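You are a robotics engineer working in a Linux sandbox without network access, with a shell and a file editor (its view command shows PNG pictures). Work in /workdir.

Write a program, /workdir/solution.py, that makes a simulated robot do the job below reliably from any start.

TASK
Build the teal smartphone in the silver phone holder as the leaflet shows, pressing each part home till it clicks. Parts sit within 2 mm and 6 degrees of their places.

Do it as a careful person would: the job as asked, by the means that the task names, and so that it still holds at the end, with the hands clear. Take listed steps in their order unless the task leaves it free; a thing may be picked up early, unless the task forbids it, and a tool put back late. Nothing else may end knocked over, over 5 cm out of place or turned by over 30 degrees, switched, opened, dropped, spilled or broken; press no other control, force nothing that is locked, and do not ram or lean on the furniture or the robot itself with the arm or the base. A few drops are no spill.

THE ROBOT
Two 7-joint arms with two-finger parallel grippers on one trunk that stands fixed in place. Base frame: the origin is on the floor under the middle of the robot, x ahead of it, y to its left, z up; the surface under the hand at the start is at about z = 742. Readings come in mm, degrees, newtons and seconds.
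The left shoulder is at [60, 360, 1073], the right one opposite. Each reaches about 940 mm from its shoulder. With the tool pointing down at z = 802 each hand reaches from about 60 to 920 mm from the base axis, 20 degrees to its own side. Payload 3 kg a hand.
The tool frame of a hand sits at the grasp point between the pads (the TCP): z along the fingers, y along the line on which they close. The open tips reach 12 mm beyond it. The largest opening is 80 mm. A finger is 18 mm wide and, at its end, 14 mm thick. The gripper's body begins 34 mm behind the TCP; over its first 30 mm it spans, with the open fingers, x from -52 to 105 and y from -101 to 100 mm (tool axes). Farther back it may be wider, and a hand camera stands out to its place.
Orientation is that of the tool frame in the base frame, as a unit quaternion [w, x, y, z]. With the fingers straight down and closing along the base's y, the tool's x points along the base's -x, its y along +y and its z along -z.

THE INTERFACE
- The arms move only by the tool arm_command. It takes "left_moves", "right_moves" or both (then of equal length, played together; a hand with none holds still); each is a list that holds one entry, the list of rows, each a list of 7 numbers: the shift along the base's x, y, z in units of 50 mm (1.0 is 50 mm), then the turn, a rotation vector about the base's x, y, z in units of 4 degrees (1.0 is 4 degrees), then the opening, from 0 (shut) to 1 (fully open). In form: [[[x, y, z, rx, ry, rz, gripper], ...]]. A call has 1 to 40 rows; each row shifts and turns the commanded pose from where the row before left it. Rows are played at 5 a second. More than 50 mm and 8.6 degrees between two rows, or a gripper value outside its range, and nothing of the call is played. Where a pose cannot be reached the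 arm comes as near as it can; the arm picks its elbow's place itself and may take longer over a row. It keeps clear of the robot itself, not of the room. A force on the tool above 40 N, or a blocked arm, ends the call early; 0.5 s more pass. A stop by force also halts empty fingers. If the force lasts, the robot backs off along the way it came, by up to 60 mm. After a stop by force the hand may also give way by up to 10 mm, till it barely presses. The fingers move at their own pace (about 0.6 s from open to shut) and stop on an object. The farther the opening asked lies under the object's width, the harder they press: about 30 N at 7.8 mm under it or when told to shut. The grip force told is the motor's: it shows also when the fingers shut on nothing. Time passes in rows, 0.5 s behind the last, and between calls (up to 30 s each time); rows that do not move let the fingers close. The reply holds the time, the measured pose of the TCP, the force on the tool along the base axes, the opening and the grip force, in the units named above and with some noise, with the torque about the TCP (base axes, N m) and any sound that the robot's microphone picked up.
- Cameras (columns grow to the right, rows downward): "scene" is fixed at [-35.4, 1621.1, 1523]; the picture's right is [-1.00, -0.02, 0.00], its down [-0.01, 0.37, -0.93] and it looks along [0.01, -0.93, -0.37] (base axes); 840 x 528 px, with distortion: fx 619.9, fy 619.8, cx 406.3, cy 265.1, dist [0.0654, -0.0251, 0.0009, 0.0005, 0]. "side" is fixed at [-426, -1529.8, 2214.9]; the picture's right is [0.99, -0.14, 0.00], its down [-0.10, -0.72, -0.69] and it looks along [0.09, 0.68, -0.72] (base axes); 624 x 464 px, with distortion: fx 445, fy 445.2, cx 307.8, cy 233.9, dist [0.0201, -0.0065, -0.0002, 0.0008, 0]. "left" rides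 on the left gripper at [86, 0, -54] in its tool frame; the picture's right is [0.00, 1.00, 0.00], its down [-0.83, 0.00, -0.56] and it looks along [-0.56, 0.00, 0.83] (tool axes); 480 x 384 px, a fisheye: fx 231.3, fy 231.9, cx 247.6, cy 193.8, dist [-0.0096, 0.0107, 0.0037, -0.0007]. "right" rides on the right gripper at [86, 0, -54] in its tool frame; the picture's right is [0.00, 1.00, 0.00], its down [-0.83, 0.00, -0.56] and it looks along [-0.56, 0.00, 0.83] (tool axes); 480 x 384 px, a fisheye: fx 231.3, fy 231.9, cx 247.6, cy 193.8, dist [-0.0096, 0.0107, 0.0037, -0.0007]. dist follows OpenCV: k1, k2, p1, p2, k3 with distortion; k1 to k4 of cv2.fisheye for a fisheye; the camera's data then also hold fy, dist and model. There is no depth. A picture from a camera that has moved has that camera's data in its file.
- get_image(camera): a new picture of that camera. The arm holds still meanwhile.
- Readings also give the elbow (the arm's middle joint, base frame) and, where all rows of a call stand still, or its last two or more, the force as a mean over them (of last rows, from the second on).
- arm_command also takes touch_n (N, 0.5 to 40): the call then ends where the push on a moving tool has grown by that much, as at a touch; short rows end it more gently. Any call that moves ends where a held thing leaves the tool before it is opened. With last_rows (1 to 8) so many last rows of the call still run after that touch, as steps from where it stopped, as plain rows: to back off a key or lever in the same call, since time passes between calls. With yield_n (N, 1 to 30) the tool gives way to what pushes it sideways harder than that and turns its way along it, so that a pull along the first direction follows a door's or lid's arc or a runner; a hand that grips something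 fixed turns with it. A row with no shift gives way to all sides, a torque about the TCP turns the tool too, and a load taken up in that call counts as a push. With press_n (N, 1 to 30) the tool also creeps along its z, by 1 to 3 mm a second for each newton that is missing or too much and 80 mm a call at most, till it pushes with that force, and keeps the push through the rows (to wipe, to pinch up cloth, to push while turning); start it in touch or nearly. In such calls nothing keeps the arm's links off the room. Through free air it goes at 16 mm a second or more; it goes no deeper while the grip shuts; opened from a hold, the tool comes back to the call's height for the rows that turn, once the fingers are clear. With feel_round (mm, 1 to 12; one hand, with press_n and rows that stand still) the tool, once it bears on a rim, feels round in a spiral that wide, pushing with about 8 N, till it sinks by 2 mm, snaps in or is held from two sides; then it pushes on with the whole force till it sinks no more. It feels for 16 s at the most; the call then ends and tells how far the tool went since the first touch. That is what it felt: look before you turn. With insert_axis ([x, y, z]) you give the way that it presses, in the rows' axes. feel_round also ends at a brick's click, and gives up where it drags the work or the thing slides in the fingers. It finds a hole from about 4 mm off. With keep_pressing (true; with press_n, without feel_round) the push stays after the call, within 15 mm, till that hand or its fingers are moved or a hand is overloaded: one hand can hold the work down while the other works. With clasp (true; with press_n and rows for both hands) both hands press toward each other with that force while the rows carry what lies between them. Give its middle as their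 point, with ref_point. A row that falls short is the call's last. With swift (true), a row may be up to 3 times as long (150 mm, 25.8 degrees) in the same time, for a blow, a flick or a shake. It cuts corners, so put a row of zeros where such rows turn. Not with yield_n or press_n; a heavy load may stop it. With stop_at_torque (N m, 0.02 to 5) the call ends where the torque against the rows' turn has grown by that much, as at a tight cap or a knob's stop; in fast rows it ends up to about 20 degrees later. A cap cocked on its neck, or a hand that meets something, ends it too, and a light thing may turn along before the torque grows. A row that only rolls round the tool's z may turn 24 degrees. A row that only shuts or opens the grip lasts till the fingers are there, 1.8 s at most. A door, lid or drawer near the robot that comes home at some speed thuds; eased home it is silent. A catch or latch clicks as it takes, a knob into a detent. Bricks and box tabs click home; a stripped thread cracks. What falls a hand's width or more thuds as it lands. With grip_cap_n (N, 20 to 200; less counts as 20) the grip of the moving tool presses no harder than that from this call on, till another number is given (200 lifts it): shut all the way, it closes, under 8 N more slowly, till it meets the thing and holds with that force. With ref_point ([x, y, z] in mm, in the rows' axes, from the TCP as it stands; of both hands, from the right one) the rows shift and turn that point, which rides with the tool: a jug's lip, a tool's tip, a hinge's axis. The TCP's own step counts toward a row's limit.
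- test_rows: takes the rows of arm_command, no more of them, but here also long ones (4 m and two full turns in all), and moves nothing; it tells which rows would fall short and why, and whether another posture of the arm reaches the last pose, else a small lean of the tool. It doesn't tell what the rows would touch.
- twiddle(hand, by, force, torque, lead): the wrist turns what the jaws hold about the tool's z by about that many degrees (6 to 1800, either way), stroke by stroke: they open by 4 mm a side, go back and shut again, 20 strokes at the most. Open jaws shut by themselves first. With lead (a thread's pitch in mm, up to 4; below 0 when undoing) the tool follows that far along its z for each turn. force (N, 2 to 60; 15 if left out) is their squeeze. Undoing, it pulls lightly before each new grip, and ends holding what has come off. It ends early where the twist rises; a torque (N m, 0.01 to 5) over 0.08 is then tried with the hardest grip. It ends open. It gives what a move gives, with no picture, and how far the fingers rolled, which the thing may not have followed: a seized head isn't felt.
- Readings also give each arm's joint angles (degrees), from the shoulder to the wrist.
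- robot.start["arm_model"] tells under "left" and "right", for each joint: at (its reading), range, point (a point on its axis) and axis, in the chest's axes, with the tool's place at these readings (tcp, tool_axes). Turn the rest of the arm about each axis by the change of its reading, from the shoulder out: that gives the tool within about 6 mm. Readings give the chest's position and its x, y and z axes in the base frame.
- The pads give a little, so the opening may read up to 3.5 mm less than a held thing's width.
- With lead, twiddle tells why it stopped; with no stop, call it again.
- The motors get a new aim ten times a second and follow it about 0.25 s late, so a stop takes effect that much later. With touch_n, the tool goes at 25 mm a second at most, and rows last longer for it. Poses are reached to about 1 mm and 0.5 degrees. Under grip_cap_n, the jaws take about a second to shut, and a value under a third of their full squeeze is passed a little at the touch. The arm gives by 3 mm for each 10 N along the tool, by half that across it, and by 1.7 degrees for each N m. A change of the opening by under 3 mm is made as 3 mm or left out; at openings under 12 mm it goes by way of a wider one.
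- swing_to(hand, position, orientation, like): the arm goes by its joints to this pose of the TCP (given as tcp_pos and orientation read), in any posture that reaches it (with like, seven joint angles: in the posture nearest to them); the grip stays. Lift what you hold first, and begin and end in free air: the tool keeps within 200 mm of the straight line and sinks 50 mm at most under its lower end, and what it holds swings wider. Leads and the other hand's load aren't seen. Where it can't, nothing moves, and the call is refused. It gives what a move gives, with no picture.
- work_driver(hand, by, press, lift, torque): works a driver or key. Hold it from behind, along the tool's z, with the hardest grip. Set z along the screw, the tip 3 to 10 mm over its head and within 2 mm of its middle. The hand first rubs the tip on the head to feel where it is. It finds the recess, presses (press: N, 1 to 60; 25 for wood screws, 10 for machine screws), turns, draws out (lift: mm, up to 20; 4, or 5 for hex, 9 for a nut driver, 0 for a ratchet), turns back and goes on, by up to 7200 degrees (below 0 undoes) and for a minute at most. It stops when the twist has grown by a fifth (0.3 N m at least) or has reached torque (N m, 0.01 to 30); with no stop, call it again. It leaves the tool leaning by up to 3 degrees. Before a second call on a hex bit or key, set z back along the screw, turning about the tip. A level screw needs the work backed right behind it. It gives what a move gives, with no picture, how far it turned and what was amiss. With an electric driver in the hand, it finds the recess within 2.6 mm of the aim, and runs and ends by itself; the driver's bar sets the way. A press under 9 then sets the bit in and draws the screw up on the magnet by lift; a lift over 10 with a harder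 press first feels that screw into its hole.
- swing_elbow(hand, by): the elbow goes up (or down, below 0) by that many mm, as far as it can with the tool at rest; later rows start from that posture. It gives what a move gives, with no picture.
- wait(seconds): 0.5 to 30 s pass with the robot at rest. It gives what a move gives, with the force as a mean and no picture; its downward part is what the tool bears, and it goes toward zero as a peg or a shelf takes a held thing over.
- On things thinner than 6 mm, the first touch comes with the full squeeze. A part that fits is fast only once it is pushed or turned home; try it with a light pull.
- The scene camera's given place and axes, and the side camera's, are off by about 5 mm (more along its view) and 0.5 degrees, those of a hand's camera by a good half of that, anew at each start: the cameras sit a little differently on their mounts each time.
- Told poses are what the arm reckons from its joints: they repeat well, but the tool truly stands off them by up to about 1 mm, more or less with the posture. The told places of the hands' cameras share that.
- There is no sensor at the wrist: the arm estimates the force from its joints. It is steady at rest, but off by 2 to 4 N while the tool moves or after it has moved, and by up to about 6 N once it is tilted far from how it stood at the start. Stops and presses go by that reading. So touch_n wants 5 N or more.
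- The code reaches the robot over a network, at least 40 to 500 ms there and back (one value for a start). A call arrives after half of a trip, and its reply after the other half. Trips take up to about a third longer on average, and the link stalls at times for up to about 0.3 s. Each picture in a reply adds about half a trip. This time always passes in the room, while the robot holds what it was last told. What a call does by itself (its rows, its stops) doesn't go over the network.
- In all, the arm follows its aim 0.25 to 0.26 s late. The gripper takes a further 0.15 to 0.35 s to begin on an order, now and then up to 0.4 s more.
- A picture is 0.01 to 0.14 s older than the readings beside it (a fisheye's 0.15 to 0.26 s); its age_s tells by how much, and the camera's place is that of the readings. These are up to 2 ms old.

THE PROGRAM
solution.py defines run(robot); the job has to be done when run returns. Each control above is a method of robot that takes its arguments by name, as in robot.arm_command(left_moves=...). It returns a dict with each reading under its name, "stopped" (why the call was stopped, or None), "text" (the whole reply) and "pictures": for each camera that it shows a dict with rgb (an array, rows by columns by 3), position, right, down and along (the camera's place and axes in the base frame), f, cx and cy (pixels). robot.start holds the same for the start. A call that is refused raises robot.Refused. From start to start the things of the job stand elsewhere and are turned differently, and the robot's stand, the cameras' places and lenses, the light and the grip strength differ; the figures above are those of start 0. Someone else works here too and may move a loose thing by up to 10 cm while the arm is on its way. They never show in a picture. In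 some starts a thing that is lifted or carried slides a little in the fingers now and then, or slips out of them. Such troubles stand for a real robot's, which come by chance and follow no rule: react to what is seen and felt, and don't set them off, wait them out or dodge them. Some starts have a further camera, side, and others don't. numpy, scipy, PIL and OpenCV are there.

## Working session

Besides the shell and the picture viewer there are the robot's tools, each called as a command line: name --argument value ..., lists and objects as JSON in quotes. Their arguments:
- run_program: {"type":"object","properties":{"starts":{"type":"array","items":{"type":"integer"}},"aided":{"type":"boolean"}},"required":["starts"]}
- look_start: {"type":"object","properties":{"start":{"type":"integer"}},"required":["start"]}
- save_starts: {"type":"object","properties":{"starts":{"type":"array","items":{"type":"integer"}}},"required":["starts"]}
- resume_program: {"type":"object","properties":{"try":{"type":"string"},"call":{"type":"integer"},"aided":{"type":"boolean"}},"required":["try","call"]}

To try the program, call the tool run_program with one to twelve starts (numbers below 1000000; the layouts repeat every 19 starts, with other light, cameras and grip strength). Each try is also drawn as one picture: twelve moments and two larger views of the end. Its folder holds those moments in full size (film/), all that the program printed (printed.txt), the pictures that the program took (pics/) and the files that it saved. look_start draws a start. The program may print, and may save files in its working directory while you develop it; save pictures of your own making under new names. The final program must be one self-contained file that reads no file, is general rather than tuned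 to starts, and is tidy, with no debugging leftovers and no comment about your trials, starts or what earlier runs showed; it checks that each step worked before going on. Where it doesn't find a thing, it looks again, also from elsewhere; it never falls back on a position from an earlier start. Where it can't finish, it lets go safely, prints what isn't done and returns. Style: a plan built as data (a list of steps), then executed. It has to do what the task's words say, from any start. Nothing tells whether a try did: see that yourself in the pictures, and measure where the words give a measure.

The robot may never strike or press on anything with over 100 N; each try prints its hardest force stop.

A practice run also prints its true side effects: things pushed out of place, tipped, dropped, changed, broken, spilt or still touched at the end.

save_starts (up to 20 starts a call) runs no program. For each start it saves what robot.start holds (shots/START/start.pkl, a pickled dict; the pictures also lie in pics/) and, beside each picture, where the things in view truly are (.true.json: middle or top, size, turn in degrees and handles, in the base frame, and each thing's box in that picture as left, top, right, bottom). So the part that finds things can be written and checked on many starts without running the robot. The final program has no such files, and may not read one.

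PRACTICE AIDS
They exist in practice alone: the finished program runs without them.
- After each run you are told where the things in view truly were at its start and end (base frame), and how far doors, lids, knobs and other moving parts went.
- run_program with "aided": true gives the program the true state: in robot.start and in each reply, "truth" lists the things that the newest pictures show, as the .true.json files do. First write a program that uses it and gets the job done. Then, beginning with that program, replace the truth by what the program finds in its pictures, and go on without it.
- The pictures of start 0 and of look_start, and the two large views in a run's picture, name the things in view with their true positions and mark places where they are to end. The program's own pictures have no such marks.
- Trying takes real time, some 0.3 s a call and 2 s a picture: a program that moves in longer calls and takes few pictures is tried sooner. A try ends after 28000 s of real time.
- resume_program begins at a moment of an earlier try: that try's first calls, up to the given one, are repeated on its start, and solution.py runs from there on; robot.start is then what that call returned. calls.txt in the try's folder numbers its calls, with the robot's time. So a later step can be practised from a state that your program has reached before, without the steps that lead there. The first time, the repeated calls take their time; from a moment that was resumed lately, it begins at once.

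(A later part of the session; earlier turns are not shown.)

```bash
cd /workdir/dev; cat src/f_hand* src/g_bench*
```

```text
# ---------------------------------------------------------------- the hands

TOOL = rigid(np.diag([-1.0, 1.0, -1.0]), (0, 0, 12.5))
FULL_OPENING, FINGER_HALF, FINGER_THICKNESS = 80.0, 9.0, 14.0
ARM_REACH, ARM_NEAREST, ARM_EASY, ARM_ACROSS = 775.0, 255.0, 300.0, 270.0
WRIST_MIDDLE, WRIST_RANGE, WRIST_HEIGHT = -45.0, 150.0, 220.0
ROW_SHIFT, ROW_TURN, ROWS_A_CALL = 50.0, 4.0, 40
LONGEST_TURN = 8.0
CONTACT, SAFE_TOUCH = 4.0, 12.0
GIVE = 0.1
ELBOW_DRIFT, MOST_TWIST = 60.0, 70.0
BODY = np.r_[grid((-20, 20), np.linspace(-101, 101, 9), (46, 110)), grid((-32, 32), (-40, 0, 40), (46,)),
             grid((-106, -72, 53), (-18, 18), (56, 95)), grid((-55, 55), (-55, 55), (140, 200, 260))]


def finger_points(opening):
    """Points on the underside and the flanks of both fingers, in the hand's axes, for one opening or many."""
    tip = grid(np.linspace(-FINGER_HALF, FINGER_HALF, 7), np.linspace(0, FINGER_THICKNESS, 5), (0,))
    flank = grid((-10, 0, 10), (FINGER_THICKNESS,), (15,)) + np.linspace(0, 1, 3)[:, None, None] * (0, 14, 18)
    one = np.r_[tip, flank.reshape(-1, 3)] + np.multiply.outer(opening, [[0, 0.5, 0]])
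    return np.concatenate([one, one * (1, -1, 1)], axis=-2)


class Setback(Exception):
    """A step went wrong in a way that looking again and retrying may mend."""


class DeadEnd(Exception):
    """The job cannot go on."""


class Hand:
    """One arm with its gripper and camera."""

    def __init__(self, robot, name, sounds):
        self.robot, self.name, self.sounds = robot, name, sounds
        self.side = 1 if name == "left" else -1
        self.shoulder = np.array([60.0, self.side * 360.0])
        self.datum, self.correction, self.tint = 0.0, np.eye(4), np.ones(3)
        self.load, self.grip, self.stuck = None, None, False
        self.read(robot.start)
        self.easy_joints = self.joints
        self.aim, self.opening = self.pose, min(self.width, FULL_OPENING)

    def read(self, reply):
        tool = rigid(Rotation.from_quat(np.roll(reply[f"{self.name}_orientation"], -1)).as_matrix(), reply[f"{self.name}_tcp_pos"])
        self.pose = raised(tool @ inverse(TOOL), -self.datum)
        self.force, self.joints = np.array(reply[f"{self.name}_force"]), list(reply[f"{self.name}_joint angles"])
        self.width, self.squeeze = reply[f"{self.name}_grip_width"], reply[f"{self.name}_finger_force"]
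        self.elbow = np.array(reply[f"{self.name}_elbow"])
        self.listen(reply)

    def listen(self, reply):
        self.sounds.update((reply.get("heard") or "").replace(",", " ").split())

    def bearing(self, frame):
        x, y = frame[:2, 3] - self.shoulder
        return np.degrees(np.arctan2(y, x))

    def wrist(self, frame):
        """How far the wrist's last joint stands from the middle of its range at that pose."""
        return wrapped(self.side * (yaw_of(frame) - self.bearing(frame)) - WRIST_MIDDLE)

    def heading(self, frame):
        """The pose's yaw, counted the way round that the wrist can go."""
        return self.bearing(frame) + self.side * (self.wrist(frame) + WRIST_MIDDLE)

    def stretch(self, frame):
        return np.linalg.norm(apply(frame, [0, 0, WRIST_HEIGHT])[:2] - self.shoulder)

    def strain(self, frame):
        """Near 0 for a pose that is easily reached, infinite for one that is not reached."""
        stretch, wrist = self.stretch(frame), abs(self.wrist(frame))
        if not ARM_NEAREST < stretch < ARM_REACH or wrist > WRIST_RANGE or -self.side * frame[1, 3] > ARM_ACROSS:
            return np.inf
        return (stretch / ARM_REACH) ** 12 + (wrist / WRIST_RANGE) ** 4

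    def within_reach(self, frame):
        """The frame, shifted towards the shoulder or away from it till the arm gets there at any height."""
        for _ in range(3):
            stretch = self.stretch(frame)
            frame = pose(*(frame[:2, 3] - self.shoulder) * (np.clip(stretch, ARM_EASY, ARM_REACH - 15) / stretch - 1)) @ frame
        return frame

    def posed(self, x, y, z, wrist):
        """The upright pose at a point with the wrist that far from its middle."""
        return pose(x, y, z, self.bearing(pose(x, y)) + self.side * (WRIST_MIDDLE + wrist))

    def line(self, start, end, stride):
        """Poses a row apart on the straight way between two poses."""
        swing = self.heading(end) - self.heading(start)
        swung = nudged(start, np.r_[0, 0, 0, 0, 0, swing])
        rest = twist_between(swung, end)
        count = int(max(np.linalg.norm(rest[:3]) / stride, np.hypot(swing, np.linalg.norm(rest[3:])) / LONGEST_TURN)) + 1
        return [nudged(nudged(swung, share * rest), np.r_[0, 0, 0, 0, 0, (share - 1) * swing])
                for share in np.arange(1, count + 1) / count]

    def move(self, *waypoints, opening=None, stride=40.0, still=0, resync=0.3, **options):
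        """Goes through the waypoints. The arm gives a little, so the aim is kept apart from the measured
        pose; resync is the share of their difference that the next move makes up for."""
        self.opening = self.opening if opening is None else min(opening, FULL_OPENING)
        poses = [self.aim]
        for waypoint in waypoints:
            poses += self.line(poses[-1], waypoint, stride)
        poses += poses[-1:] * still
        units = np.repeat([ROW_SHIFT, ROW_TURN], 3)
        rows = [[*map(float, twist_between(a @ TOOL, b @ TOOL) / units), float(self.opening / FULL_OPENING)]
                for a, b in zip(poses, poses[1:])]
        for first in range(0, len(rows), ROWS_A_CALL):
            reply = self.robot.arm_command(**{f"{self.name}_moves": [rows[first:first + ROWS_A_CALL]]}, **options)
            self.read(reply)
            if reply["stopped"]:
                self.aim = self.pose
                raise Setback(f"the {self.name} hand was stopped: {reply['stopped']}")
        miss = twist_between(poses[-1], self.pose)
        if resync and (np.linalg.norm(miss[:3]) > 6 or np.linalg.norm(miss[3:]) > 4):
            self.aim, self.stuck = self.pose, True
            raise Setback(f"the {self.name} hand fell short of its aim")
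        self.aim = nudged(poses[-1], resync * miss)

    def settle(self, target, within=0.25):
        """Creeps up to a pose in free air, against the joints' friction."""
        for _ in range(5):
            self.move(target, stride=12, resync=0.8)
            miss = twist_between(target, self.pose)
            if np.hypot(*miss[:2]) < within and abs(miss[2]) < 0.4:
                break

    def sink(self, target, force=CONTACT + 1, done=lambda: False):
        """Goes down in small steps till it is at the target, pushes with that force or is done. A load
        bends the arm, so each step also steers the hand back in line. Tells how far above the target it ended."""
        rest, push = self.force, np.zeros(3)
        for _ in range(40):
            miss = twist_between(self.pose, target)
            if miss[2] > -0.2 or push[2] > force or done():
                break
            step = 0.7 * miss * (1, 1, 0, 1, 1, 0)
            step[:2] += GIVE * push[:2] * (np.linalg.norm(push) > CONTACT)
            step[2] = -2.0 if push[2] > CONTACT else np.clip(miss[2], -1.2, -0.4)
            self.move(nudged(self.aim, step), stride=0.8, resync=0)
            push = self.force - rest
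        return self.pose[2, 3] - target[2, 3]

    def set_fingers(self, opening, still=3):
        self.move(opening=opening, still=still, resync=0)

    def holds_something(self):
        return self.width > 2 and self.squeeze > 3

    def raise_elbow(self):
        """Each move lets the elbow drift sideways a little, and the hand's readings hold best with it on top."""
        drift = apply(inverse(pose(*self.shoulder, 0, self.bearing(self.pose))), self.elbow)[1]
        if abs(drift) > ELBOW_DRIFT:
            with contextlib.suppress(self.robot.Refused):
                self.read(self.robot.swing_elbow(hand=self.name, by=200))

    def cramped(self):
        """Whether the arm has got into a posture that hinders it."""
        return self.stuck or abs(self.joints[2]) > MOST_TWIST

    def unwind(self):
        """Brings the arm back to an easy posture. The hand swings about meanwhile, so it must be in free air."""
        tool = raised(self.pose, self.datum) @ TOOL
        orientation = np.roll(Rotation.from_matrix(tool[:3, :3]).as_quat(), 1)
        with contextlib.suppress(self.robot.Refused):
            self.read(self.robot.swing_to(hand=self.name, position=tool[:3, 3].tolist(), orientation=orientation.tolist(),
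                                          like=self.easy_joints))
        self.aim, self.stuck = self.pose, False

    def look(self):
        reply = self.robot.get_image(camera=self.name)
        self.listen(reply)
        return View(reply["pictures"][self.name], self.pose, self.width, self.correction, self.tint)


# ---------------------------------------------------------------- what lies where

PROUD = 1.2
IN_PLACE = 1.3


class Bench:
    """The holder, the leaflet, the mat's outline, the parts built so far and the things that lie loose."""

    def __init__(self, holder, leaflet):
        self.holder, self.leaflet, self.mat = holder, leaflet, None
        self.built, self.loose = [], []

    def things(self, but=None):
        return [thing for thing in (self.holder, *self.built, *self.loose) if thing is not but]

    def backdrop(self, but=None):
        """The things that others may lie on or be seen against."""
        return [thing for thing in self.things(but) if thing in self.built or not thing.part.small]

    def seat(self, step):
        return next(thing for thing in self.things() if thing.part is step.parent).pose @ step.place

    def offset(self, step, thing):
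        """How far the thing is from the step's seat, its turn included."""
        lever = 0.5 * thing.part.shape.radius * (thing.part.symmetry < 5)
        misses = [twist_between(seat, thing.pose) for seat in thing.part.likes(self.seat(step))]
        return min(np.hypot(np.hypot(*miss[:2]), lever * np.radians(miss[5])) for miss in misses)

    def build(self, step):
        """Notes that the step's part is home."""
        seat = self.seat(step)
        self.loose = [thing for thing in self.loose if thing.part is not step.part or apart(thing.pose, seat) > 5]
        self.built.append(Thing(step.part, seat))

    def inside_mat(self, point):
        return cv2.pointPolygonTest(self.mat, tuple(map(float, point[:2])), True)

    def on_mat(self, thing):
        return self.inside_mat(thing.pose[:3, 3]) > 8

    def lying_on(self, base, but):
        return [thing for thing in self.loose if thing not in (base, but) and thing.pose[2, 3] > base.pose[2, 3] + 1.5
                and base.tops(apply(thing.pose, thing.part.shape.underside)).any()]

    def lacks(self, part):
        """Whether there must be such a part somewhere that is not known."""
        return sum(thing.part is part for thing in self.things()) < STOCK[part]

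    def likeliest(self, part):
        """The loose thing that is known to be that part, or else the one that looks most like it."""
        def odds(thing):
            return 2 * thing.merits[part].merit - thing.merits[thing.part].merit

        sure = [thing for thing in self.loose if thing.part is part and not thing.merits]
        unsure = [thing for thing in self.loose if part in thing.merits and odds(thing) > LEAST_MERIT / 2]
        if sure:
            return min(sure, key=lambda thing: apart(thing.pose, self.holder.pose))
        return max(unsure, key=odds, default=None)

    def chart(self, views, z, pixel):
        return Chart(views, pose(*self.holder.pose[:2, 3] + (30, 0), z), 620, 1000, pixel)

    def seek(self, chart, part):
        """Adds the part where the chart shows it best, on the mat or on other things."""
        known = self.things() if part.small else self.backdrop()
        sightings = [sighting for sighting in chart.sightings(part, known) if self.inside_mat(sighting.pose[:3, 3]) > -30]
        found = [(lying_pose(chart.views, part, sighting.pose, known), sighting) for sighting in sightings[:4 if part.small else 2]]
        found = [Sighting(lying.merit + 3 * sighting.merit, lying.pose) for lying, sighting in found
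                 if lying.merit > 0 or not part.small]
        if found:
            self.loose.append(Thing(part, max(found, key=merit_of).pose))

    def gather(self, views, around=None):
        """Adds the small things that the views show on the mat, everywhere or round one pose, and that are new."""
        views = [view.without([self.leaflet, *self.backdrop()], 3) for view in views]
        chart = self.chart(views, TABLE + 3, 1.5) if around is None else Chart(views, pose(*around[:2, 3], TABLE + 3), 150, 150, 1.5)
        for spot in chart.specks():
            frame = pose(*spot[:2], TABLE)
            known = any(thing.part.small and apart(thing.pose, frame) < 9 for thing in self.loose)
            near = best_views(views, Thing(MAIN_CAMERA, frame))
            if near and not known and self.inside_mat(spot) > -25 and self.leaflet.gaps(spot[None])[0] > 0:
                thing = identify(near, frame)
                if thing.merits[thing.part].merit > LEAST_MERIT:
                    self.loose.append(thing)

    def sight_phone(self, views, loose):
        """Refits the holder with the phone in it, and then the phone, which has a little play there."""
        views = [view.without([loose], 2) for view in views]
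        group = [self.holder, *self.built]
        self.holder, *self.built = carried(group, fit(views, group, (2, 2, FIXED, FIXED, FIXED, 1), softens=(1.5, 0.0)).pose)
        if self.built:
            found = fit(views, self.built, (0.4, 0.4, FIXED, FIXED, FIXED, 0.3), [self.holder], (0.0,), raised(self.holder.pose, PAD_TOP))
            self.built = carried(self.built, found.pose)

    def measure(self, views, thing):
        """Settles what a loose thing is and how it lies, from two close views. Tells whether it is there at all."""
        if self.holder.gaps(thing.pose[None, :3, 3] * (1, 1, 0))[0] < 0:
            self.sight_phone(views, thing)
        others = self.backdrop(thing)
        if thing.merits:
            found = identify([view.without([self.leaflet, *others], 3) for view in views], thing.pose)
            thing.part, thing.pose, thing.merits = found.part, found.pose, {}
        part = thing.part
        tilt = FIXED if part.small or tilt_of(thing.pose) < 1 else 4
        turns = (0, 90) if part.small and part.symmetry == 2 else (0,)
        fits = [fit(views, [Thing(part, thing.pose @ pose(yaw=yaw))], (4, 4, 1.5, tilt, tilt, 8), others) for yaw in turns]
        focus = np.concatenate([surroundings(part, found.pose) for found in fits])
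        merit, thing.pose = max((judged(views, [Thing(part, found.pose)], others, focus) for found in fits), key=merit_of)
        if merit < max(LEAST_MERIT, judged(views, others, (), focus).merit + LEAST_GAIN) or buried(part, thing.pose, others):
            self.loose.remove(thing)
        elif part.small:
            thing.pose = at_height(thing.pose, TABLE) if thing.pose[2, 3] < TABLE + 2.5 else thing.pose
            self.loose = [one for one in self.loose if one is thing or not one.part.small or apart(one.pose, thing.pose) > 5]
        self.gather(views, thing.pose)
        return thing in self.loose


# ---------------------------------------------------------------- where the hands go

HOVER, CLOSE_SURVEY, SURVEY, OVERVIEW = TABLE + 45, TABLE + 100, TABLE + 145, TABLE + 310
BODY_ROOM, PICK_ROOM, SEAT_ROOM = 25.0, 2.5, 1.6
RELEASE, NARROWEST = 3.5, 12.5
SHIFTS = (0, -1, 1, -2, 2, -3.2, 3.2, -4.5, 4.5)
LEANS, LOWEST_TIP = (-8, 8, -16, 16, -24, 24), 0.4

# The hold is the hand's pose in the part's axes, the width that of the part between the fingers, and the
# play how much narrower it may get by turning between them. The landing is how it will be turned on its seat.
Grip = namedtuple("Grip", "cost hold width play opening landing", defaults=(None, None))


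def cost_of(grip):
    return grip.cost if grip else np.inf


def clearance(frames, points, things):
    """For each pose of a hand, how far its points stay from the things and the table."""
    frames = np.asarray(frames)
    placed = (points @ frames[:, :3, :3].transpose(0, 2, 1) + frames[:, None, :3, 3]).reshape(-1, 3)
    gaps = 2 * (placed[:, 2] - TABLE) + PICK_ROOM
    for thing in things:
        shape, local = thing.part.shape, apply(inverse(thing.pose), placed)
        near = (np.hypot(local[:, 0], local[:, 1]) < shape.radius + BODY_ROOM) & (local[:, 2] < shape.height + BODY_ROOM)
        gaps[near] = np.minimum(gaps[near], shape.gaps(local[near]))
    return gaps.reshape(len(frames), -1).min(axis=1)


def finger_ends(thing, grip):
    """The corners of the open fingers' ends when they are about to take the thing."""
    reach = grip.width / 2 + 4 + FINGER_THICKNESS
    return apply(thing.pose @ grip.hold, grid((-FINGER_HALF, FINGER_HALF), (-reach, reach), [0]))


def holds(part, yaws, shifts, tips, leans=(0,)):
    """The ways to hold a part. A leaning hand holds it near the fingertips' lower edge."""
    handle, grips = part.handle, []
    for yaw, shift, tip, lean in itertools.product(yaws, shifts, tips, leans):
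        edge = np.sign(lean) * FINGER_HALF
        hold = pose(handle.x, handle.y, tip, yaw) @ pose(x=shift + edge / 3) @ rigid(turn([0, lean, 0])) @ pose(x=-edge)
        across = np.abs(hold[:2, 1])
        width = handle.width if part.symmetry > 4 else float(across @ (handle.width, handle.length))
        play = width - (handle.width, handle.length)[across.argmax()]
        grips.append(Grip(0.12 * abs(shift) + 0.5 * (tip - tips[0]) + 0.15 * abs(lean) + 0.5 * play, hold, width, play))
    return grips


class Planner:
    """Chooses poses and ways for the hands that keep clear of the things on the bench."""

    def __init__(self, bench):
        self.bench = bench

    def room(self, frames):
        return clearance([at_height(frame, max(frame[2, 3], HOVER)) for frame in frames], BODY, [self.bench.leaflet]).min()

    def drawn_back(self, frame, distance):
        return pose(*-distance * levelled(self.bench.leaflet.pose)[:2, 0]) @ frame

    def way(self, hand, target):
        """Waypoints to above a target: up and across, as far in front of the leaflet as need be."""
        height = max(hand.aim[2, 3], target[2, 3], HOVER)
        up, over = (hand.within_reach(at_height(frame, height)) for frame in (hand.aim, target))
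        least = min(BODY_ROOM, self.room([up, over]) - 2)
        for back in range(0, 280, 40):
            way = [up, *(hand.within_reach(self.drawn_back(frame, back)) for frame in (up, over)), over]
            if self.room([frame for start, end in zip(way, way[1:]) for frame in hand.line(start, end, 20)]) > least:
                break
        return [*way, at_height(target, max(target[2, 3], HOVER))]

    def station(self, hand, frame):
        """The frame, brought within easy reach and drawn back from the leaflet as far as the hand needs."""
        frame = hand.within_reach(frame)
        while self.room([frame]) < BODY_ROOM:
            frame = self.drawn_back(frame, 5)
        return frame

    def close_stations(self, hand, thing):
        """Two poses above a thing, a quarter turn apart."""
        x, y, z = thing.pose[:3, 3]
        stations = [self.station(hand, hand.posed(x, y, max(HOVER, z + 35), wrist)) for wrist in range(-120, 121, 30)]
        return min([*zip(stations, stations[3:]), *zip(stations[3:], stations)],
                   key=lambda pair: sum(apart(one, thing.pose) for one in pair) + 0.05 * abs(hand.wrist(pair[0]) - hand.wrist(hand.aim)))

    def hindrance(self, hand, frames, openings, things, wanted):
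        """What speaks against each pose: strain, and too little room for the gripper's body or, at each of
        the openings, for its fingers."""
        things = [self.bench.leaflet, *things]
        fingers = np.min([clearance(frames, finger_points(opening), things) for opening in openings], axis=0)
        body = clearance(frames, BODY, things)
        cost = 2 * np.maximum(wanted - fingers, 0) + 0.1 * np.maximum(BODY_ROOM - body, 0) + [hand.strain(frame) for frame in frames]
        return np.where((fingers > 0.1) & (body > 0), cost, np.inf)

    def taking(self, hand, thing, grips):
        """The grips with the opening for taking the thing where it lies, and with the cost of that added."""
        def fumbled(grip):
            return any(abs(grip.hold[:3, 1] @ hold[:3, 1]) > 0.98 and apart(grip.hold, hold) < 2 for hold in thing.fumbles)

        frames, widths = thing.pose @ np.array([grip.hold for grip in grips]), np.array([grip.width for grip in grips])
        openings = np.maximum(widths + [[8], [4]], NARROWEST)
        costs = np.array([self.hindrance(hand, frames, (widths, opening), self.bench.things(thing), PICK_ROOM) + penalty
                          for penalty, opening in enumerate(openings)])
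        return [grip._replace(cost=grip.cost + cost.min(), opening=opening[cost.argmin()])
                for grip, cost, opening in zip(grips, costs.T, openings.T) if np.isfinite(cost.min()) and not fumbled(grip)]

    def seating_grip(self, hand, thing, step):
        """The best grip with which the hand can both take the thing and lay it well on its seat, or None."""
        part, turns = thing.part, np.array(thing.part.likes(np.eye(4)))
        tips = np.arange(part.handle.low, max(part.handle.top - 2, part.handle.low + 0.1), 0.8)
        seats, grips = raised(self.bench.seat(step), PROUD * step.snaps) @ turns, []
        for grip in holds(part, part.handle.yaws, SHIFTS, tips):
            openings = grip.width, max(grip.width + RELEASE, NARROWEST)
            costs = self.hindrance(hand, seats @ grip.hold, openings, self.bench.things(thing), SEAT_ROOM)
            grips += [grip._replace(cost=grip.cost + costs.min(), hold=like @ grip.hold, landing=turns[costs.argmin()] @ inverse(like))
                      for like in turns]
        good = [grip for grip in grips if grip.cost < min(map(cost_of, grips)) + 1.5]
        return min(self.taking(hand, thing, good), key=cost_of, default=None) if good else None

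    def any_grip(self, hand, thing):
        """The best grip for just moving the thing elsewhere, or None."""
        part, handle = thing.part, thing.part.handle
        shifts = np.linspace(-1, 1, 5) * max(6, 0.35 * handle.length)
        tips, yaws = np.arange(LOWEST_TIP if part.small else handle.low, handle.top - 1.4, 1.3), range(0, 360, 15)
        if not part.small:
            grips = [grip for grip in holds(part, yaws[::6], shifts, tips, (0, -8, 8)) if grip.width < FULL_OPENING - 8]
        elif thing.pose[2, 3] > TABLE:
            grips = holds(part, yaws, shifts, tips, (0, *LEANS))
        elif self.bench.on_mat(thing):
            grips = holds(part, yaws, shifts, [handle.low]) + holds(part, yaws, shifts, [LOWEST_TIP], LEANS)
        else:
            grips = [grip._replace(cost=grip.cost + 0.3 * max(-2, *map(self.bench.inside_mat, finger_ends(thing, grip))))
                     for grip in holds(part, yaws, shifts, [LOWEST_TIP])]
        return min(self.taking(hand, thing, grips), key=cost_of, default=None)

    def free_spot(self, hands, hand):
        """A pose for the hand on bare mat nearby, where any hand can grip its load again from any side."""
        hold = hand.grip.hold
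        points = np.r_[finger_points(hand.width + 20), np.c_[disc(50), np.zeros(20)],
                       apply(inverse(hold), hand.load.part.shape.underside[::3])]
        spots = grid(np.arange(-200, 200, 20), np.arange(-400, 400, 20), [0]) + (*self.bench.holder.pose[:2, 3], TABLE)
        spots = [pose(*spot) for spot in spots if abs(spot[1]) < ARM_ACROSS - 30]
        spots = [spot for spot in spots if all(one.stretch(spot) < ARM_REACH - 50 for one in hands)]
        spots = [spot for spot in spots if self.room([spot @ pose(yaw=yaw) for yaw in range(0, 360, 45)]) > BODY_ROOM]
        lean = inverse(levelled(hold)) @ hold
        for room in (20, 8):
            for spot, wrist in itertools.product(sorted(spots, key=lambda spot: apart(spot, hand.pose)), (45, -45, 0, 90)):
                frame = hand.posed(*spot[:2, 3], TABLE + hold[2, 3], wrist) @ lean
                flat = apply(frame, points) * (1, 1, 0) + (0, 0, TABLE)
                if (min(map(self.bench.inside_mat, flat[::5])) > room and np.isfinite(hand.strain(frame))
                        and all(thing.gaps(flat).min() > room for thing in self.bench.things(hand.load))):
                    return frame
        raise Setback("the mat has no free spot")

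    def press_pose(self, hand, step, thing):
        """The hand's pose with its fingertips on the part when that is home, and their opening."""
        handle, seat = step.part.handle, self.bench.seat(step)
        top = seat @ pose(handle.x, handle.y, handle.top)
        if step.brace:
            span = step.place[1, 3] - step.brace[1]
            options, opening = [(0, 0, -span / 2, yaw) for yaw in (0, 180)], span - FINGER_THICKNESS
        else:
            shifts = itertools.product(np.arange(-4.5, 5, 1.5), np.arange(-9, 10, 1.5), (0, 90, 180, 270))
            options, opening = [(0.1 * abs(x) + 0.07 * abs(y), *apply(pose(yaw=yaw), [x, y, 0])[:2], yaw) for x, y, yaw in shifts], 0
        frames = [top @ pose(x, y, 0, yaw) for _, x, y, yaw in options]
        things = [Thing(step.part, raised(seat, -1)), *self.bench.things(thing)]
        costs = self.hindrance(hand, [raised(frame, 0.2) for frame in frames], (opening,), things, SEAT_ROOM) + [one[0] for one in options]
        if not np.isfinite(costs.min()):
            raise Setback("there is no room to press it")
        return frames[costs.argmin()], opening
```

```bash
cd /workdir/dev; cat src/h_builder*; cat tail_log.py; echo ------; cat tail_resume.py; echo ------; cat x1.py; cat mk.sh; ls
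```

```text
# ---------------------------------------------------------------- doing the job

ROUNDS_A_STEP = 14
LIGHT_PRESS, FIRM_PRESS = 8.0, 29.0
SOFT_SQUEEZE = 4.5
SLIDE_PIXELS = 2


class Builder:
    """Carries out the plan's steps with whichever hand suits, one hand at a time."""

    def __init__(self, robot):
        self.sounds = Counter()
        self.hands = [Hand(robot, name, self.sounds) for name in ("left", "right")]
        self.bench, self.planner, self.hand = None, None, None

    # Moving

    def use(self, hand):
        if hand is not self.hand:
            self.park()
        self.hand = hand

    def park(self):
        if self.hand:
            cramped = self.hand.cramped()
            self.travel(pose(380, self.hand.side * 580, SURVEY + 80))
            if cramped or self.hand.cramped():
                self.hand.unwind()
        self.hand = None

    def travel(self, target, opening=None):
        hand = self.hand
        hand.move(*self.planner.way(hand, target), opening=opening, stride=20 if hand.load else 40, still=2)
        hand.raise_elbow()
        if target[2, 3] < HOVER:
            hand.move(target, stride=10, touch_n=SAFE_TOUCH)

    def rise(self):
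        self.hand.move(at_height(self.hand.aim, max(HOVER, self.hand.pose[2, 3])), stride=12)

    def look_from(self, station):
        self.travel(self.planner.station(self.hand, station), FULL_OPENING)
        return self.hand.look()

    # Getting to know the bench

    def overview(self):
        """Finds the holder and the leaflet from high up."""
        views = []
        for hand in self.hands:
            hand.move(at_height(hand.aim, max(OVERVIEW, hand.aim[2, 3])), opening=FULL_OPENING)
        for stations in (((450, 200), (620, 200)), ((540, 320), (680, 320), (540, 150))):
            for hand in self.hands:
                own = []
                for x, y in stations:
                    hand.move(pose(x, hand.side * y, OVERVIEW), still=2)
                    own.append(hand.look())
                tint = mat_tint(own)
                hand.tint = hand.tint * tint
                for view in own:
                    view.rgb *= tint
                views += own
            holder = find_holder(views)
            if holder.merit > LEAST_MERIT:
                holder = Thing(HOLDER, holder.pose)
                return Bench(holder, Thing(LEAFLET, find_leaflet(views, holder).pose))
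        raise Setback("the holder was not found")

    def calibrate_camera(self):
        """Looks at the holder from all sides to learn how the hand's camera truly sits."""
        hand, (x, y) = self.hand, self.bench.holder.pose[:2, 3]
        stations = ((130, 135), (85, 135), (85, 55), (85, -35), (85, -125), (130, -125))
        views = [self.look_from(hand.posed(x, y, TABLE + height, wrist)) for height, wrist in stations]
        correction, self.bench.holder.pose = calibrate(views, self.bench.holder)
        hand.correction = hand.correction @ correction

    def calibrate_height(self):
        """Learns at which of its readings the fingertips meet the holder's pad."""
        pad = raised(self.bench.holder.pose, PAD_TOP)
        pad = min((pad @ pose(yaw=yaw) for yaw in (0, 180)), key=self.hand.strain)
        self.travel(raised(pad, 8), 0)
        height = self.hand.sink(raised(pad, -6)) - 6
        self.rise()
        self.hand.datum += np.clip(height, -2, 2)

    def survey(self, spots, height):
        """Views of the table from above those spots, each taken by the nearer hand."""
        views = []
        for hand in sorted(self.hands, key=lambda one: one is not self.hand):
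            for spot in spots:
                if hand is min(self.hands, key=lambda one: one.stretch(pose(*spot))):
                    self.use(hand)
                    views.append(self.look_from(pose(*spot, height)).without([self.bench.leaflet], 4))
        return views

    def survey_all(self, shift=(0, 0)):
        rows = [[(x, y) for x in (-130, 20, 160)[::(-1) ** row]] for row, y in enumerate(range(-360, 361, 180))]
        return self.survey(self.bench.holder.pose[:2, 3] + shift + np.concatenate(rows), SURVEY)

    def prepare(self):
        self.bench = self.overview()
        self.planner = Planner(self.bench)
        for self.hand in self.hands:
            self.park()
        for hand in self.hands:
            self.use(hand)
            self.calibrate_camera()
            self.calibrate_height()
        chart = self.bench.chart(self.survey_all(), TABLE + 9, 2.5)
        self.bench.mat = chart.mat()
        for part in LARGE_PARTS:
            self.bench.seek(chart, part)
        self.bench.gather(chart.views)

    # Finding a part

    def examine(self, thing, step=None):
        """Looks at a loose thing from close by, with the hand that can best bring it to the step's seat,
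        or else with the nearer one. Tells whether it is there."""
        def effort(hand):
            grip = self.planner.seating_grip(hand, thing, step) if step else None
            return cost_of(grip) - 1.5 * (hand is self.hand), hand.stretch(thing.pose)

        self.use(min(self.hands, key=effort))
        return self.bench.measure([self.look_from(station) for station in self.planner.close_stations(self.hand, thing)], thing)

    def search_round(self, part, frame):
        """Looks for a part in the neighbourhood of a frame, on the mat and on other things."""
        views = self.survey(frame[:2, 3] + [(-10, -60), (100, -60), (100, 60), (-10, 60)], CLOSE_SURVEY)
        if part.small:
            self.bench.gather(views)
        if self.bench.lacks(part):
            chart = Chart(views, pose(*frame[:2, 3], TABLE + 20), 260, 260, 1.0) if part.small else self.bench.chart(views, TABLE + 9, 2.5)
            self.bench.seek(chart, part)

    def search_all(self, part, shift):
        """Looks for a part on the whole mat and on the phone."""
        views = self.survey_all(shift)
        if part.small:
            self.bench.gather(views)
        if part.small and self.bench.lacks(part):
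            self.search_round(part, pose(*shift / 2) @ self.bench.holder.pose)
        if self.bench.lacks(part):
            self.bench.seek(self.bench.chart(views, *((TABLE + 3, 1.5) if part.small else (TABLE + 9, 2.5))), part)

    def locate(self, step):
        """The step's part as it lies now, measured from close by."""
        shifts = [np.array([-45, -70]), np.array([45, 70])]
        for attempt in range(14):
            thing = self.bench.likeliest(step.part)
            if thing is None and not shifts:
                break
            if thing is None:
                self.search_all(step.part, shifts.pop())
            elif self.examine(thing, step if thing.part is step.part else None):
                if thing.part is step.part:
                    return thing
            elif attempt < 3 and self.bench.lacks(step.part):
                self.search_round(step.part, thing.pose)
        raise DeadEnd(f"the {step.part.name} was not found")

    # Handling a part

    def grasp(self, thing, grip):
        """Takes a thing. The fingers meet it softly, since a hard first touch flicks low parts away, and they
        feel for the table first where they have to go nearly down to it."""
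        hand, target = self.hand, thing.pose @ grip.hold
        thing.fumbles.append(grip.hold)
        above = raised(target, thing.part.handle.top - grip.hold[2, 3] + 2.5)
        self.travel(raised(above, 3), grip.opening)
        hand.settle(above)
        tips = apply(target, finger_points(grip.opening))[:, 2].min() - TABLE
        if tips < 1 and thing.pose[2, 3] == TABLE:
            target = raised(target, min(hand.sink(raised(target, -tips - 4)) - 4, 1.2))
            hand.move(raised(hand.aim, 3), resync=0)
        if hand.sink(target) > 1:
            raise Setback("a finger landed on something")
        hand.set_fingers(max(grip.width - grip.play - SOFT_SQUEEZE, 0))
        if not thing.part.small:
            hand.set_fingers(0)
        if not hand.holds_something() or not -3.5 - grip.play < hand.width - grip.width < 0.8:
            hand.set_fingers(grip.opening)
            raise Setback("the fingers did not close on it squarely")
        hand.load, hand.grip, thing.fumbles = thing, grip, []

    def release(self, target):
        """Lowers the load till the hand is at the target or meets something, and lets go."""
        hand = self.hand
        try:
            hand.sink(target)
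        finally:
            hand.load.pose = hand.pose @ inverse(hand.grip.hold)
            hand.load = None
            hand.set_fingers(max(hand.grip.width + RELEASE, NARROWEST))
        self.rise()

    def put_down(self):
        hand, thing = self.hand, self.hand.load
        spot = self.planner.free_spot(self.hands, hand)
        self.travel(raised(spot, 8))
        self.release(raised(spot, -4))
        thing.pose = at_height(levelled(thing.pose), TABLE)

    def set_aside(self, thing):
        grip = self.planner.any_grip(self.hand, thing)
        if grip is None:
            thing.fumbles.clear()
            raise Setback(f"there is no way to grip the {thing.part.name}")
        self.grasp(thing, grip)
        self.rise()
        self.put_down()

    def lay(self, step):
        """Carries the load to its seat, unless it slides in the fingers on the way, and lets go of it there."""
        def held():
            return Thing(step.part, hand.pose @ inverse(hand.grip.hold))

        def target():
            return raised(self.bench.seat(step), PROUD * step.snaps) @ hand.grip.landing @ hand.grip.hold @ pose(y=-aside)

        hand = self.hand
        before, taken = hand.look(), held()
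        seen = fit([before], [taken], (1.5, 1.5, FIXED, FIXED, FIXED, FIXED), self.bench.backdrop(hand.load), (1.0, 0.0)).pose
        aside = 0.7 * np.clip((seen - taken.pose)[:3, 3] @ hand.pose[:3, 1], -1.2, 1.2)
        self.rise()
        beside = [at_height(target(), HOVER) @ pose(y=side * 60 * (not step.part.small)) for side in (-1, 1)]
        self.travel(self.planner.station(hand, min(beside, key=hand.stretch)))
        after = hand.look()
        if slide(before, after, Thing(step.part, seen)) > SLIDE_PIXELS:
            raise Setback("it slid in the fingers")
        self.bench.sight_phone([after], held())
        self.travel(raised(target(), 9))
        hand.settle(raised(target(), 5), 0.15)
        self.release(target())

    def snaps(self):
        return self.sounds["snap"] - self.sounds["pop"]

    def press(self, step, thing):
        """Presses the part down on its seat. Tells whether it went home."""
        hand, before = self.hand, self.snaps()
        target, opening = self.planner.press_pose(hand, step, thing)
        self.travel(raised(target, 7), opening)
        hand.settle(raised(target, 3.5), 0.5)
        height = hand.sink(raised(target, -3), FIRM_PRESS if step.snaps else LIGHT_PRESS, lambda: self.snaps() > before) - 3
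        self.rise()
        return self.snaps() > before if step.snaps else height < 1

    def free_hand(self):
        """After a setback: puts down what the hand still holds, or looks for what it has lost."""
        hand, load = self.hand, self.hand and self.hand.load
        if load:
            hand.move(still=8, resync=0)
            hand.load = load if hand.holds_something() else None
        if hand and hand.pose[2, 3] < HOVER - 2:
            self.rise()
        if load and hand.load:
            self.put_down()
        elif load:
            self.bench.loose.remove(load)
            self.search_round(load.part, hand.pose)
        if self.hand and self.hand.cramped():
            self.park()

    def advance(self, step, may_press):
        """Does the next thing that the step needs. Tells whether the part is home, or None if it was only moved."""
        bench, thing = self.bench, self.locate(step)
        if may_press and bench.offset(step, thing) < IN_PLACE:
            return self.press(step, thing)
        obstacles = bench.lying_on(thing, None) + bench.lying_on(bench.holder, thing)
        if obstacles:
            if self.examine(obstacles[0]):
                self.set_aside(obstacles[0])
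            return None
        lies_flat = tilt_of(thing.pose) < 4 and bench.on_mat(thing)
        grip = self.planner.seating_grip(self.hand, thing, step) if lies_flat else None
        if grip is None:
            self.set_aside(thing)
        else:
            self.grasp(thing, grip)
            self.lay(step)
        return None

    def do(self, step):
        before, home = self.snaps(), None
        for _ in range(ROUNDS_A_STEP):
            try:
                self.free_hand()
                home = self.advance(step, may_press=home is None)
            except Setback as setback:
                print(f"{step.part.name}: {setback}; trying again")
            if home or self.snaps() > before:
                self.bench.build(step)
                return
        raise DeadEnd(f"the {step.part.name} did not go home")

    def finish(self):
        self.free_hand()
        self.park()


def insist(action, tries=3):
    for _ in range(tries):
        try:
            return action()
        except Setback as setback:
            print(f"{setback}; trying again")
    raise DeadEnd(f"could not {action.__name__}")


def run(robot):
    builder, steps = Builder(robot), build_plan()
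    try:
        try:
            insist(builder.prepare)
            while steps:
                builder.do(steps[0])
                steps.pop(0)
        finally:
            insist(builder.finish)
    except (DeadEnd, robot.Refused) as trouble:
        print(f"Giving up: {trouble}")
    print("Not fitted: " + ", ".join(step.part.name for step in steps) if steps else "The phone is built.")


import pickle,time,traceback; np.set_printoptions(suppress=True,linewidth=220)
EXTRA=True; LOG=[]; EV=[]; STATE={}; T0=time.time()
def sh(T): return np.r_[T[:3,3],yaw_of(T),tilt_of(T)].round(1).tolist()
def ev(*a): EV.append('%d '%len(LOG)+' '.join(str(x) for x in a))
def wrap(cls,name,after,before=None):
    f=getattr(cls,name)
    def g(self,*a,**k):
        b=before(self,*a,**k) if before else None
        try: r=f(self,*a,**k)
        except Setback as e:
            h=STATE['b'].hand; t=STATE.pop('trace',None)
            if getattr(e,'seen',0)==0: ev('  !',name,str(e)[:110],h and (sh(h.pose),h.width,STATE.get('lastw'),h.joints[2]),t and ' '.join('%.1f/%.0f'%(z,F[2]) for z,F,_,_ in t[-5:]) or ''); e.seen=1
            elif name in('grasp','lay','press','put_down'): ev('  ! in',name)
            raise
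        after(self,r,b,*a,**k); return r
    setattr(cls,name,g)
def snap_bench():
    b=STATE['b'].bench
    return b and dict(holder=b.holder.pose,leaflet=b.leaflet.pose,mat=b.mat,built=[(t.part.name,t.pose) for t in b.built],loose=[(t.part.name,t.pose,{p.name:tuple(m) for p,m in t.merits.items()}) for t in b.loose])
def _look(self):
    reply=self.robot.get_image(camera=self.name); self.listen(reply); c=dict(reply['pictures'][self.name])
    c['rgb']=cv2.imencode('.png',c['rgb'])[1]
    c.update(hand=self.name,H=self.pose,w=self.width,truth=reply.get('truth'),X=self.correction,tint=self.tint,bench=snap_bench(),step=STATE.get('step'),
             tag=traceback.extract_stack(limit=5)[-2].name+'/'+'/'.join(f.name for f in traceback.extract_stack(limit=5)[:-2]),load=self.load and (self.load.part.name,self.grip.hold,self.grip.landing),datum=self.datum,joints=self.joints)
    LOG.append(c); return View(reply['pictures'][self.name],self.pose,self.width,self.correction,self.tint)
Hand.look=_look
_read=Hand.read
def _rd(self,reply):
    _read(self,reply); STATE['clock']=reply.get('clock'); STATE['n']=STATE.get('n',0)+1
    if 'trace' in STATE: STATE['trace'].append((self.pose[2,3],self.force.copy(),reply.get('heard'),self.pose[:2,3]))
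    elif reply.get('heard'): ev('  heard',reply['heard'])
Hand.read=_rd
def _sb(self,target,*a,**k): STATE['trace']=[]; return self.force.copy()
def _sa(self,r,f0,target,*a,**k):
    t=STATE.pop('trace'); ev('   sink',' '.join('%.1f/%.0f%s'%(z-target[2,3],F[2]-f0[2],h or '') for z,F,h,_ in t[-9:]),'xy',(self.pose-target)[:2,3].round(1),'F',(self.force-f0)[:2].round(0))
wrap(Hand,'sink',_sa,_sb)
_judged=judged
def judged(*a,**k):
    r=_judged(*a,**k); STATE['j']=(STATE.get('j',[])+[round(r.merit,2)])[-3:]; return r
def _ma(self,r,b,views,thing):
    st=STATE['stepobj']; rel=inverse(self.seat(st))@thing.pose
    tr=[t for t in (LOG[-1]['truth'] or []) if t['name'].endswith(thing.part.name)]
    tr=min(tr,key=lambda t:np.hypot(*(t['centre'][:2]-thing.pose[:2,3]))) if tr else None
    ev('  measure',STATE['b'].hand.name,b,'>',thing.part.name,r,STATE.get('jm'),sh(thing.pose) if apart(rel,np.eye(4))>8 else ('SEAT',sh(rel),'off %.2f'%self.offset(st,thing)),tr and (tr['centre'][:2],tr['foot_top_z'][0],tr['yaw'],tr['tilt']) or '')
wrap(Bench,'measure',_ma,lambda s,v,t:t.part.name[:6])
def _gb(s,*a,**k): STATE['jm']=STATE.get('j'); return len(s.loose)
wrap(Bench,'gather',lambda s,r,n,*a,**k: len(s.loose)>n and ev('  gather',[(t.part.name[:6],*t.pose[:2,3].round().tolist(),round(float(t.merits[t.part].merit),2)) for t in s.loose[n:]]),_gb)
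wrap(Bench,'seek',lambda s,r,n,c,p: ev('  seek',p.name,len(s.loose)>n and sh(s.loose[-1].pose),[(t['centre'][:2],t['foot_top_z'][0],t['yaw'],t['tilt']) for t in LOG[-1]['truth'] or [] if t['name'].endswith(p.name)]),lambda s,*a:len(s.loose))
wrap(Bench,'sight_phone',lambda s,r,b,*a: ev('   phone',twist_between(b,s.holder.pose)[[0,1,5]].round(2),s.built and twist_between(s.holder.pose,s.built[0].pose)[[0,1,5]].round(2)),lambda s,*a:s.holder.pose)
wrap(Builder,'grasp',lambda s,r,b,t,g: ev('  held w',s.hand.width,s.hand.squeeze),lambda s,t,g: ev('  pick',t.part.name,'cost %.1f'%g.cost,'hold',sh(g.hold),'seatyaw',g.landing is not None and round(yaw_of(g.landing@g.hold)),round(g.width,1),round(g.opening,1)))
wrap(Hand,'unwind',lambda s,r,b: ev('  unwind',s.name,b,s.joints),lambda s:s.joints)
wrap(Hand,'holds_something',lambda s,r,b: (not r or STATE.pop('dbg',0)) and ev('  empty',s.width,s.squeeze))
_slide=slide
def slide(*a):
    r=_slide(*a)
    if r: ev('  slide',r)
    return r
wrap(Builder,'lay',lambda *a:None); wrap(Builder,'press',lambda *a:None); wrap(Hand,'settle',lambda *a:None); wrap(Hand,'set_fingers',lambda *a,**k:None)
wrap(Builder,'put_down',lambda s,r,b: ev('  put down',sh(s.hand.pose)))
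wrap(Builder,'calibrate_height',lambda s,r,b: ev('datum',s.hand.name,round(s.hand.datum,2)))
wrap(Builder,'calibrate_camera',lambda s,r,b: ev('cal',s.hand.name,twist_between(np.eye(4),s.hand.correction).round(2),sh(s.bench.holder.pose),sh(s.bench.leaflet.pose)))
wrap(Planner,'press_pose',lambda s,r,b,h,st,t: ev('  press',sh(inverse(s.bench.seat(st))@r[0]),r[1]))
wrap(Hand,'move',lambda *a,**k:None)
_sf=Hand.set_fingers
def sf(s,o,*a,**k):
    w=s.width; _sf(s,o,*a,**k)
    if 0<w<o-1: STATE['lastw']=w
Hand.set_fingers=sf
def _db(s,st): STATE['step']=st.part.name; STATE['stepobj']=st; ev('==',st.part.name,'t',STATE['clock'],'real %.0f'%(time.time()-T0),'n',STATE['n']); STATE['k']=len(LOG)
wrap(Builder,'do',lambda s,r,b,st: SUM.append('%s:%d'%(st.part.name[:4],len(LOG)-STATE['k'])),_db); SUM=[]
_init=Builder.__init__
def _in(self,robot): STATE['b']=self; _init(self,robot)
Builder.__init__=_in
_run=run
def run(robot):
    try: _run(robot)
    finally:
        print(' '.join(SUM),dict(STATE['b'].sounds),'t',STATE['clock'],'real %.0f cpu %.0f'%(time.time()-T0,time.process_time()))
        open('events.txt','w').write('\n'.join(EV)+'\n'); pickle.dump(LOG,open('log.pkl','wb'))
------

def restore(self):
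    L=pickle.load(open('/workdir/runs/%s/log.pkl'%RUN,'rb')); c=L[K]; b=c['bench']
    P={p.name:p for p in [s.part for s in build_plan()]+[REST]}
    self.bench=Bench(Thing(HOLDER,b['holder']),Thing(LEAFLET,b['leaflet'])); self.bench.mat=b['mat']; self.planner=Planner(self.bench)
    self.bench.built=[Thing(P[n],T) for n,T in b['built']]
    self.bench.loose=[Thing(P[n],T,{P[k]:Sighting(*v) for k,v in m.items()}) for n,T,m in b['loose']]
    for h in self.hands:
        last=[x for x in L if x['hand']==h.name][-1]; h.correction,h.tint,h.datum=last['X'],last['tint'],last['datum']
        h.read(h.robot.start); h.aim=h.pose
        if h.name==c['hand']: self.hand=h
    self.sounds.clear(); self.sounds['snap']=max(len(b['built'])-1,0)
    n=len(b['built']); STATE['plan'][:]=STATE['plan'][n:n+NSTEPS]
Builder.prepare=restore
_bp=build_plan
def build_plan():
    p=_bp(); STATE.setdefault('plan',p); return p
------
RUN,K,NSTEPS='021_start4',130,0
def run(robot):
    b=Builder(robot); STATE['plan']=[]; b.prepare(); STATE['stepobj']=build_plan()[0]
    def rd(self,reply,f=Hand.read):
        f(self,reply); n=self.name; print(n,sh(self.pose),reply[n+'_joint angles'],reply[n+' joints allow a turn about the tool\'s z of'] if n+' joints allow a turn about the tool\'s z of' in reply else '',[l for l in reply['text'].split('\n') if 'short' in l or 'reach' in l])
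    Hand.read=rd
    for h in b.hands: h.read(robot.start)
    thing=b.bench.loose[-1]
    for i in range(2):
        try:
            print([sh(s) for s in b.planner.close_stations(b.hands[1],thing)])
            b.examine(thing,build_plan()[-2])
        except Setback as e: print(e)
cd /workdir/dev; cat src/*.py ${1:-tail_log.py} > ../solution.py; cd ..; python -c "import solution"
ba.py
base.py
cal6.pkl
cols.pkl
dims.pkl
dims.py
dims2.pkl
dims2.py
e1.py
e10.py
e11.py
e12.py
e13.py
e2.py
e3.py
e4.py
e5.py
e6.py
e7.py
e8.py
e9.py
e_.py
ed.py
evs.sh
geo.py
grid.py
lg.py
lib.py
lib0.py
mech.py
mk.sh
models0.py
mont.py
old
ov.py
pairs.pkl
src
src_021
src_028
src_031
t1.py
t10.py
t11.py
t12.py
t13.py
t14.py
t15.py
t16.py
t17.py
t18.py
t19.py
t2.py
t20.py
t21.py
t22.py
t23.py
t24.py
t25.py
t26.py
t3.py
t30.py
t31.py
t32.py
t33.py
t34.py
t4.py
t5.py
t6.py
t7.py
t8.py
t9.py
tail_collect.py
tail_log.py
tail_resume.py
truth.pkl
x1.py
x2.py
x3.pkl
x3.py
```

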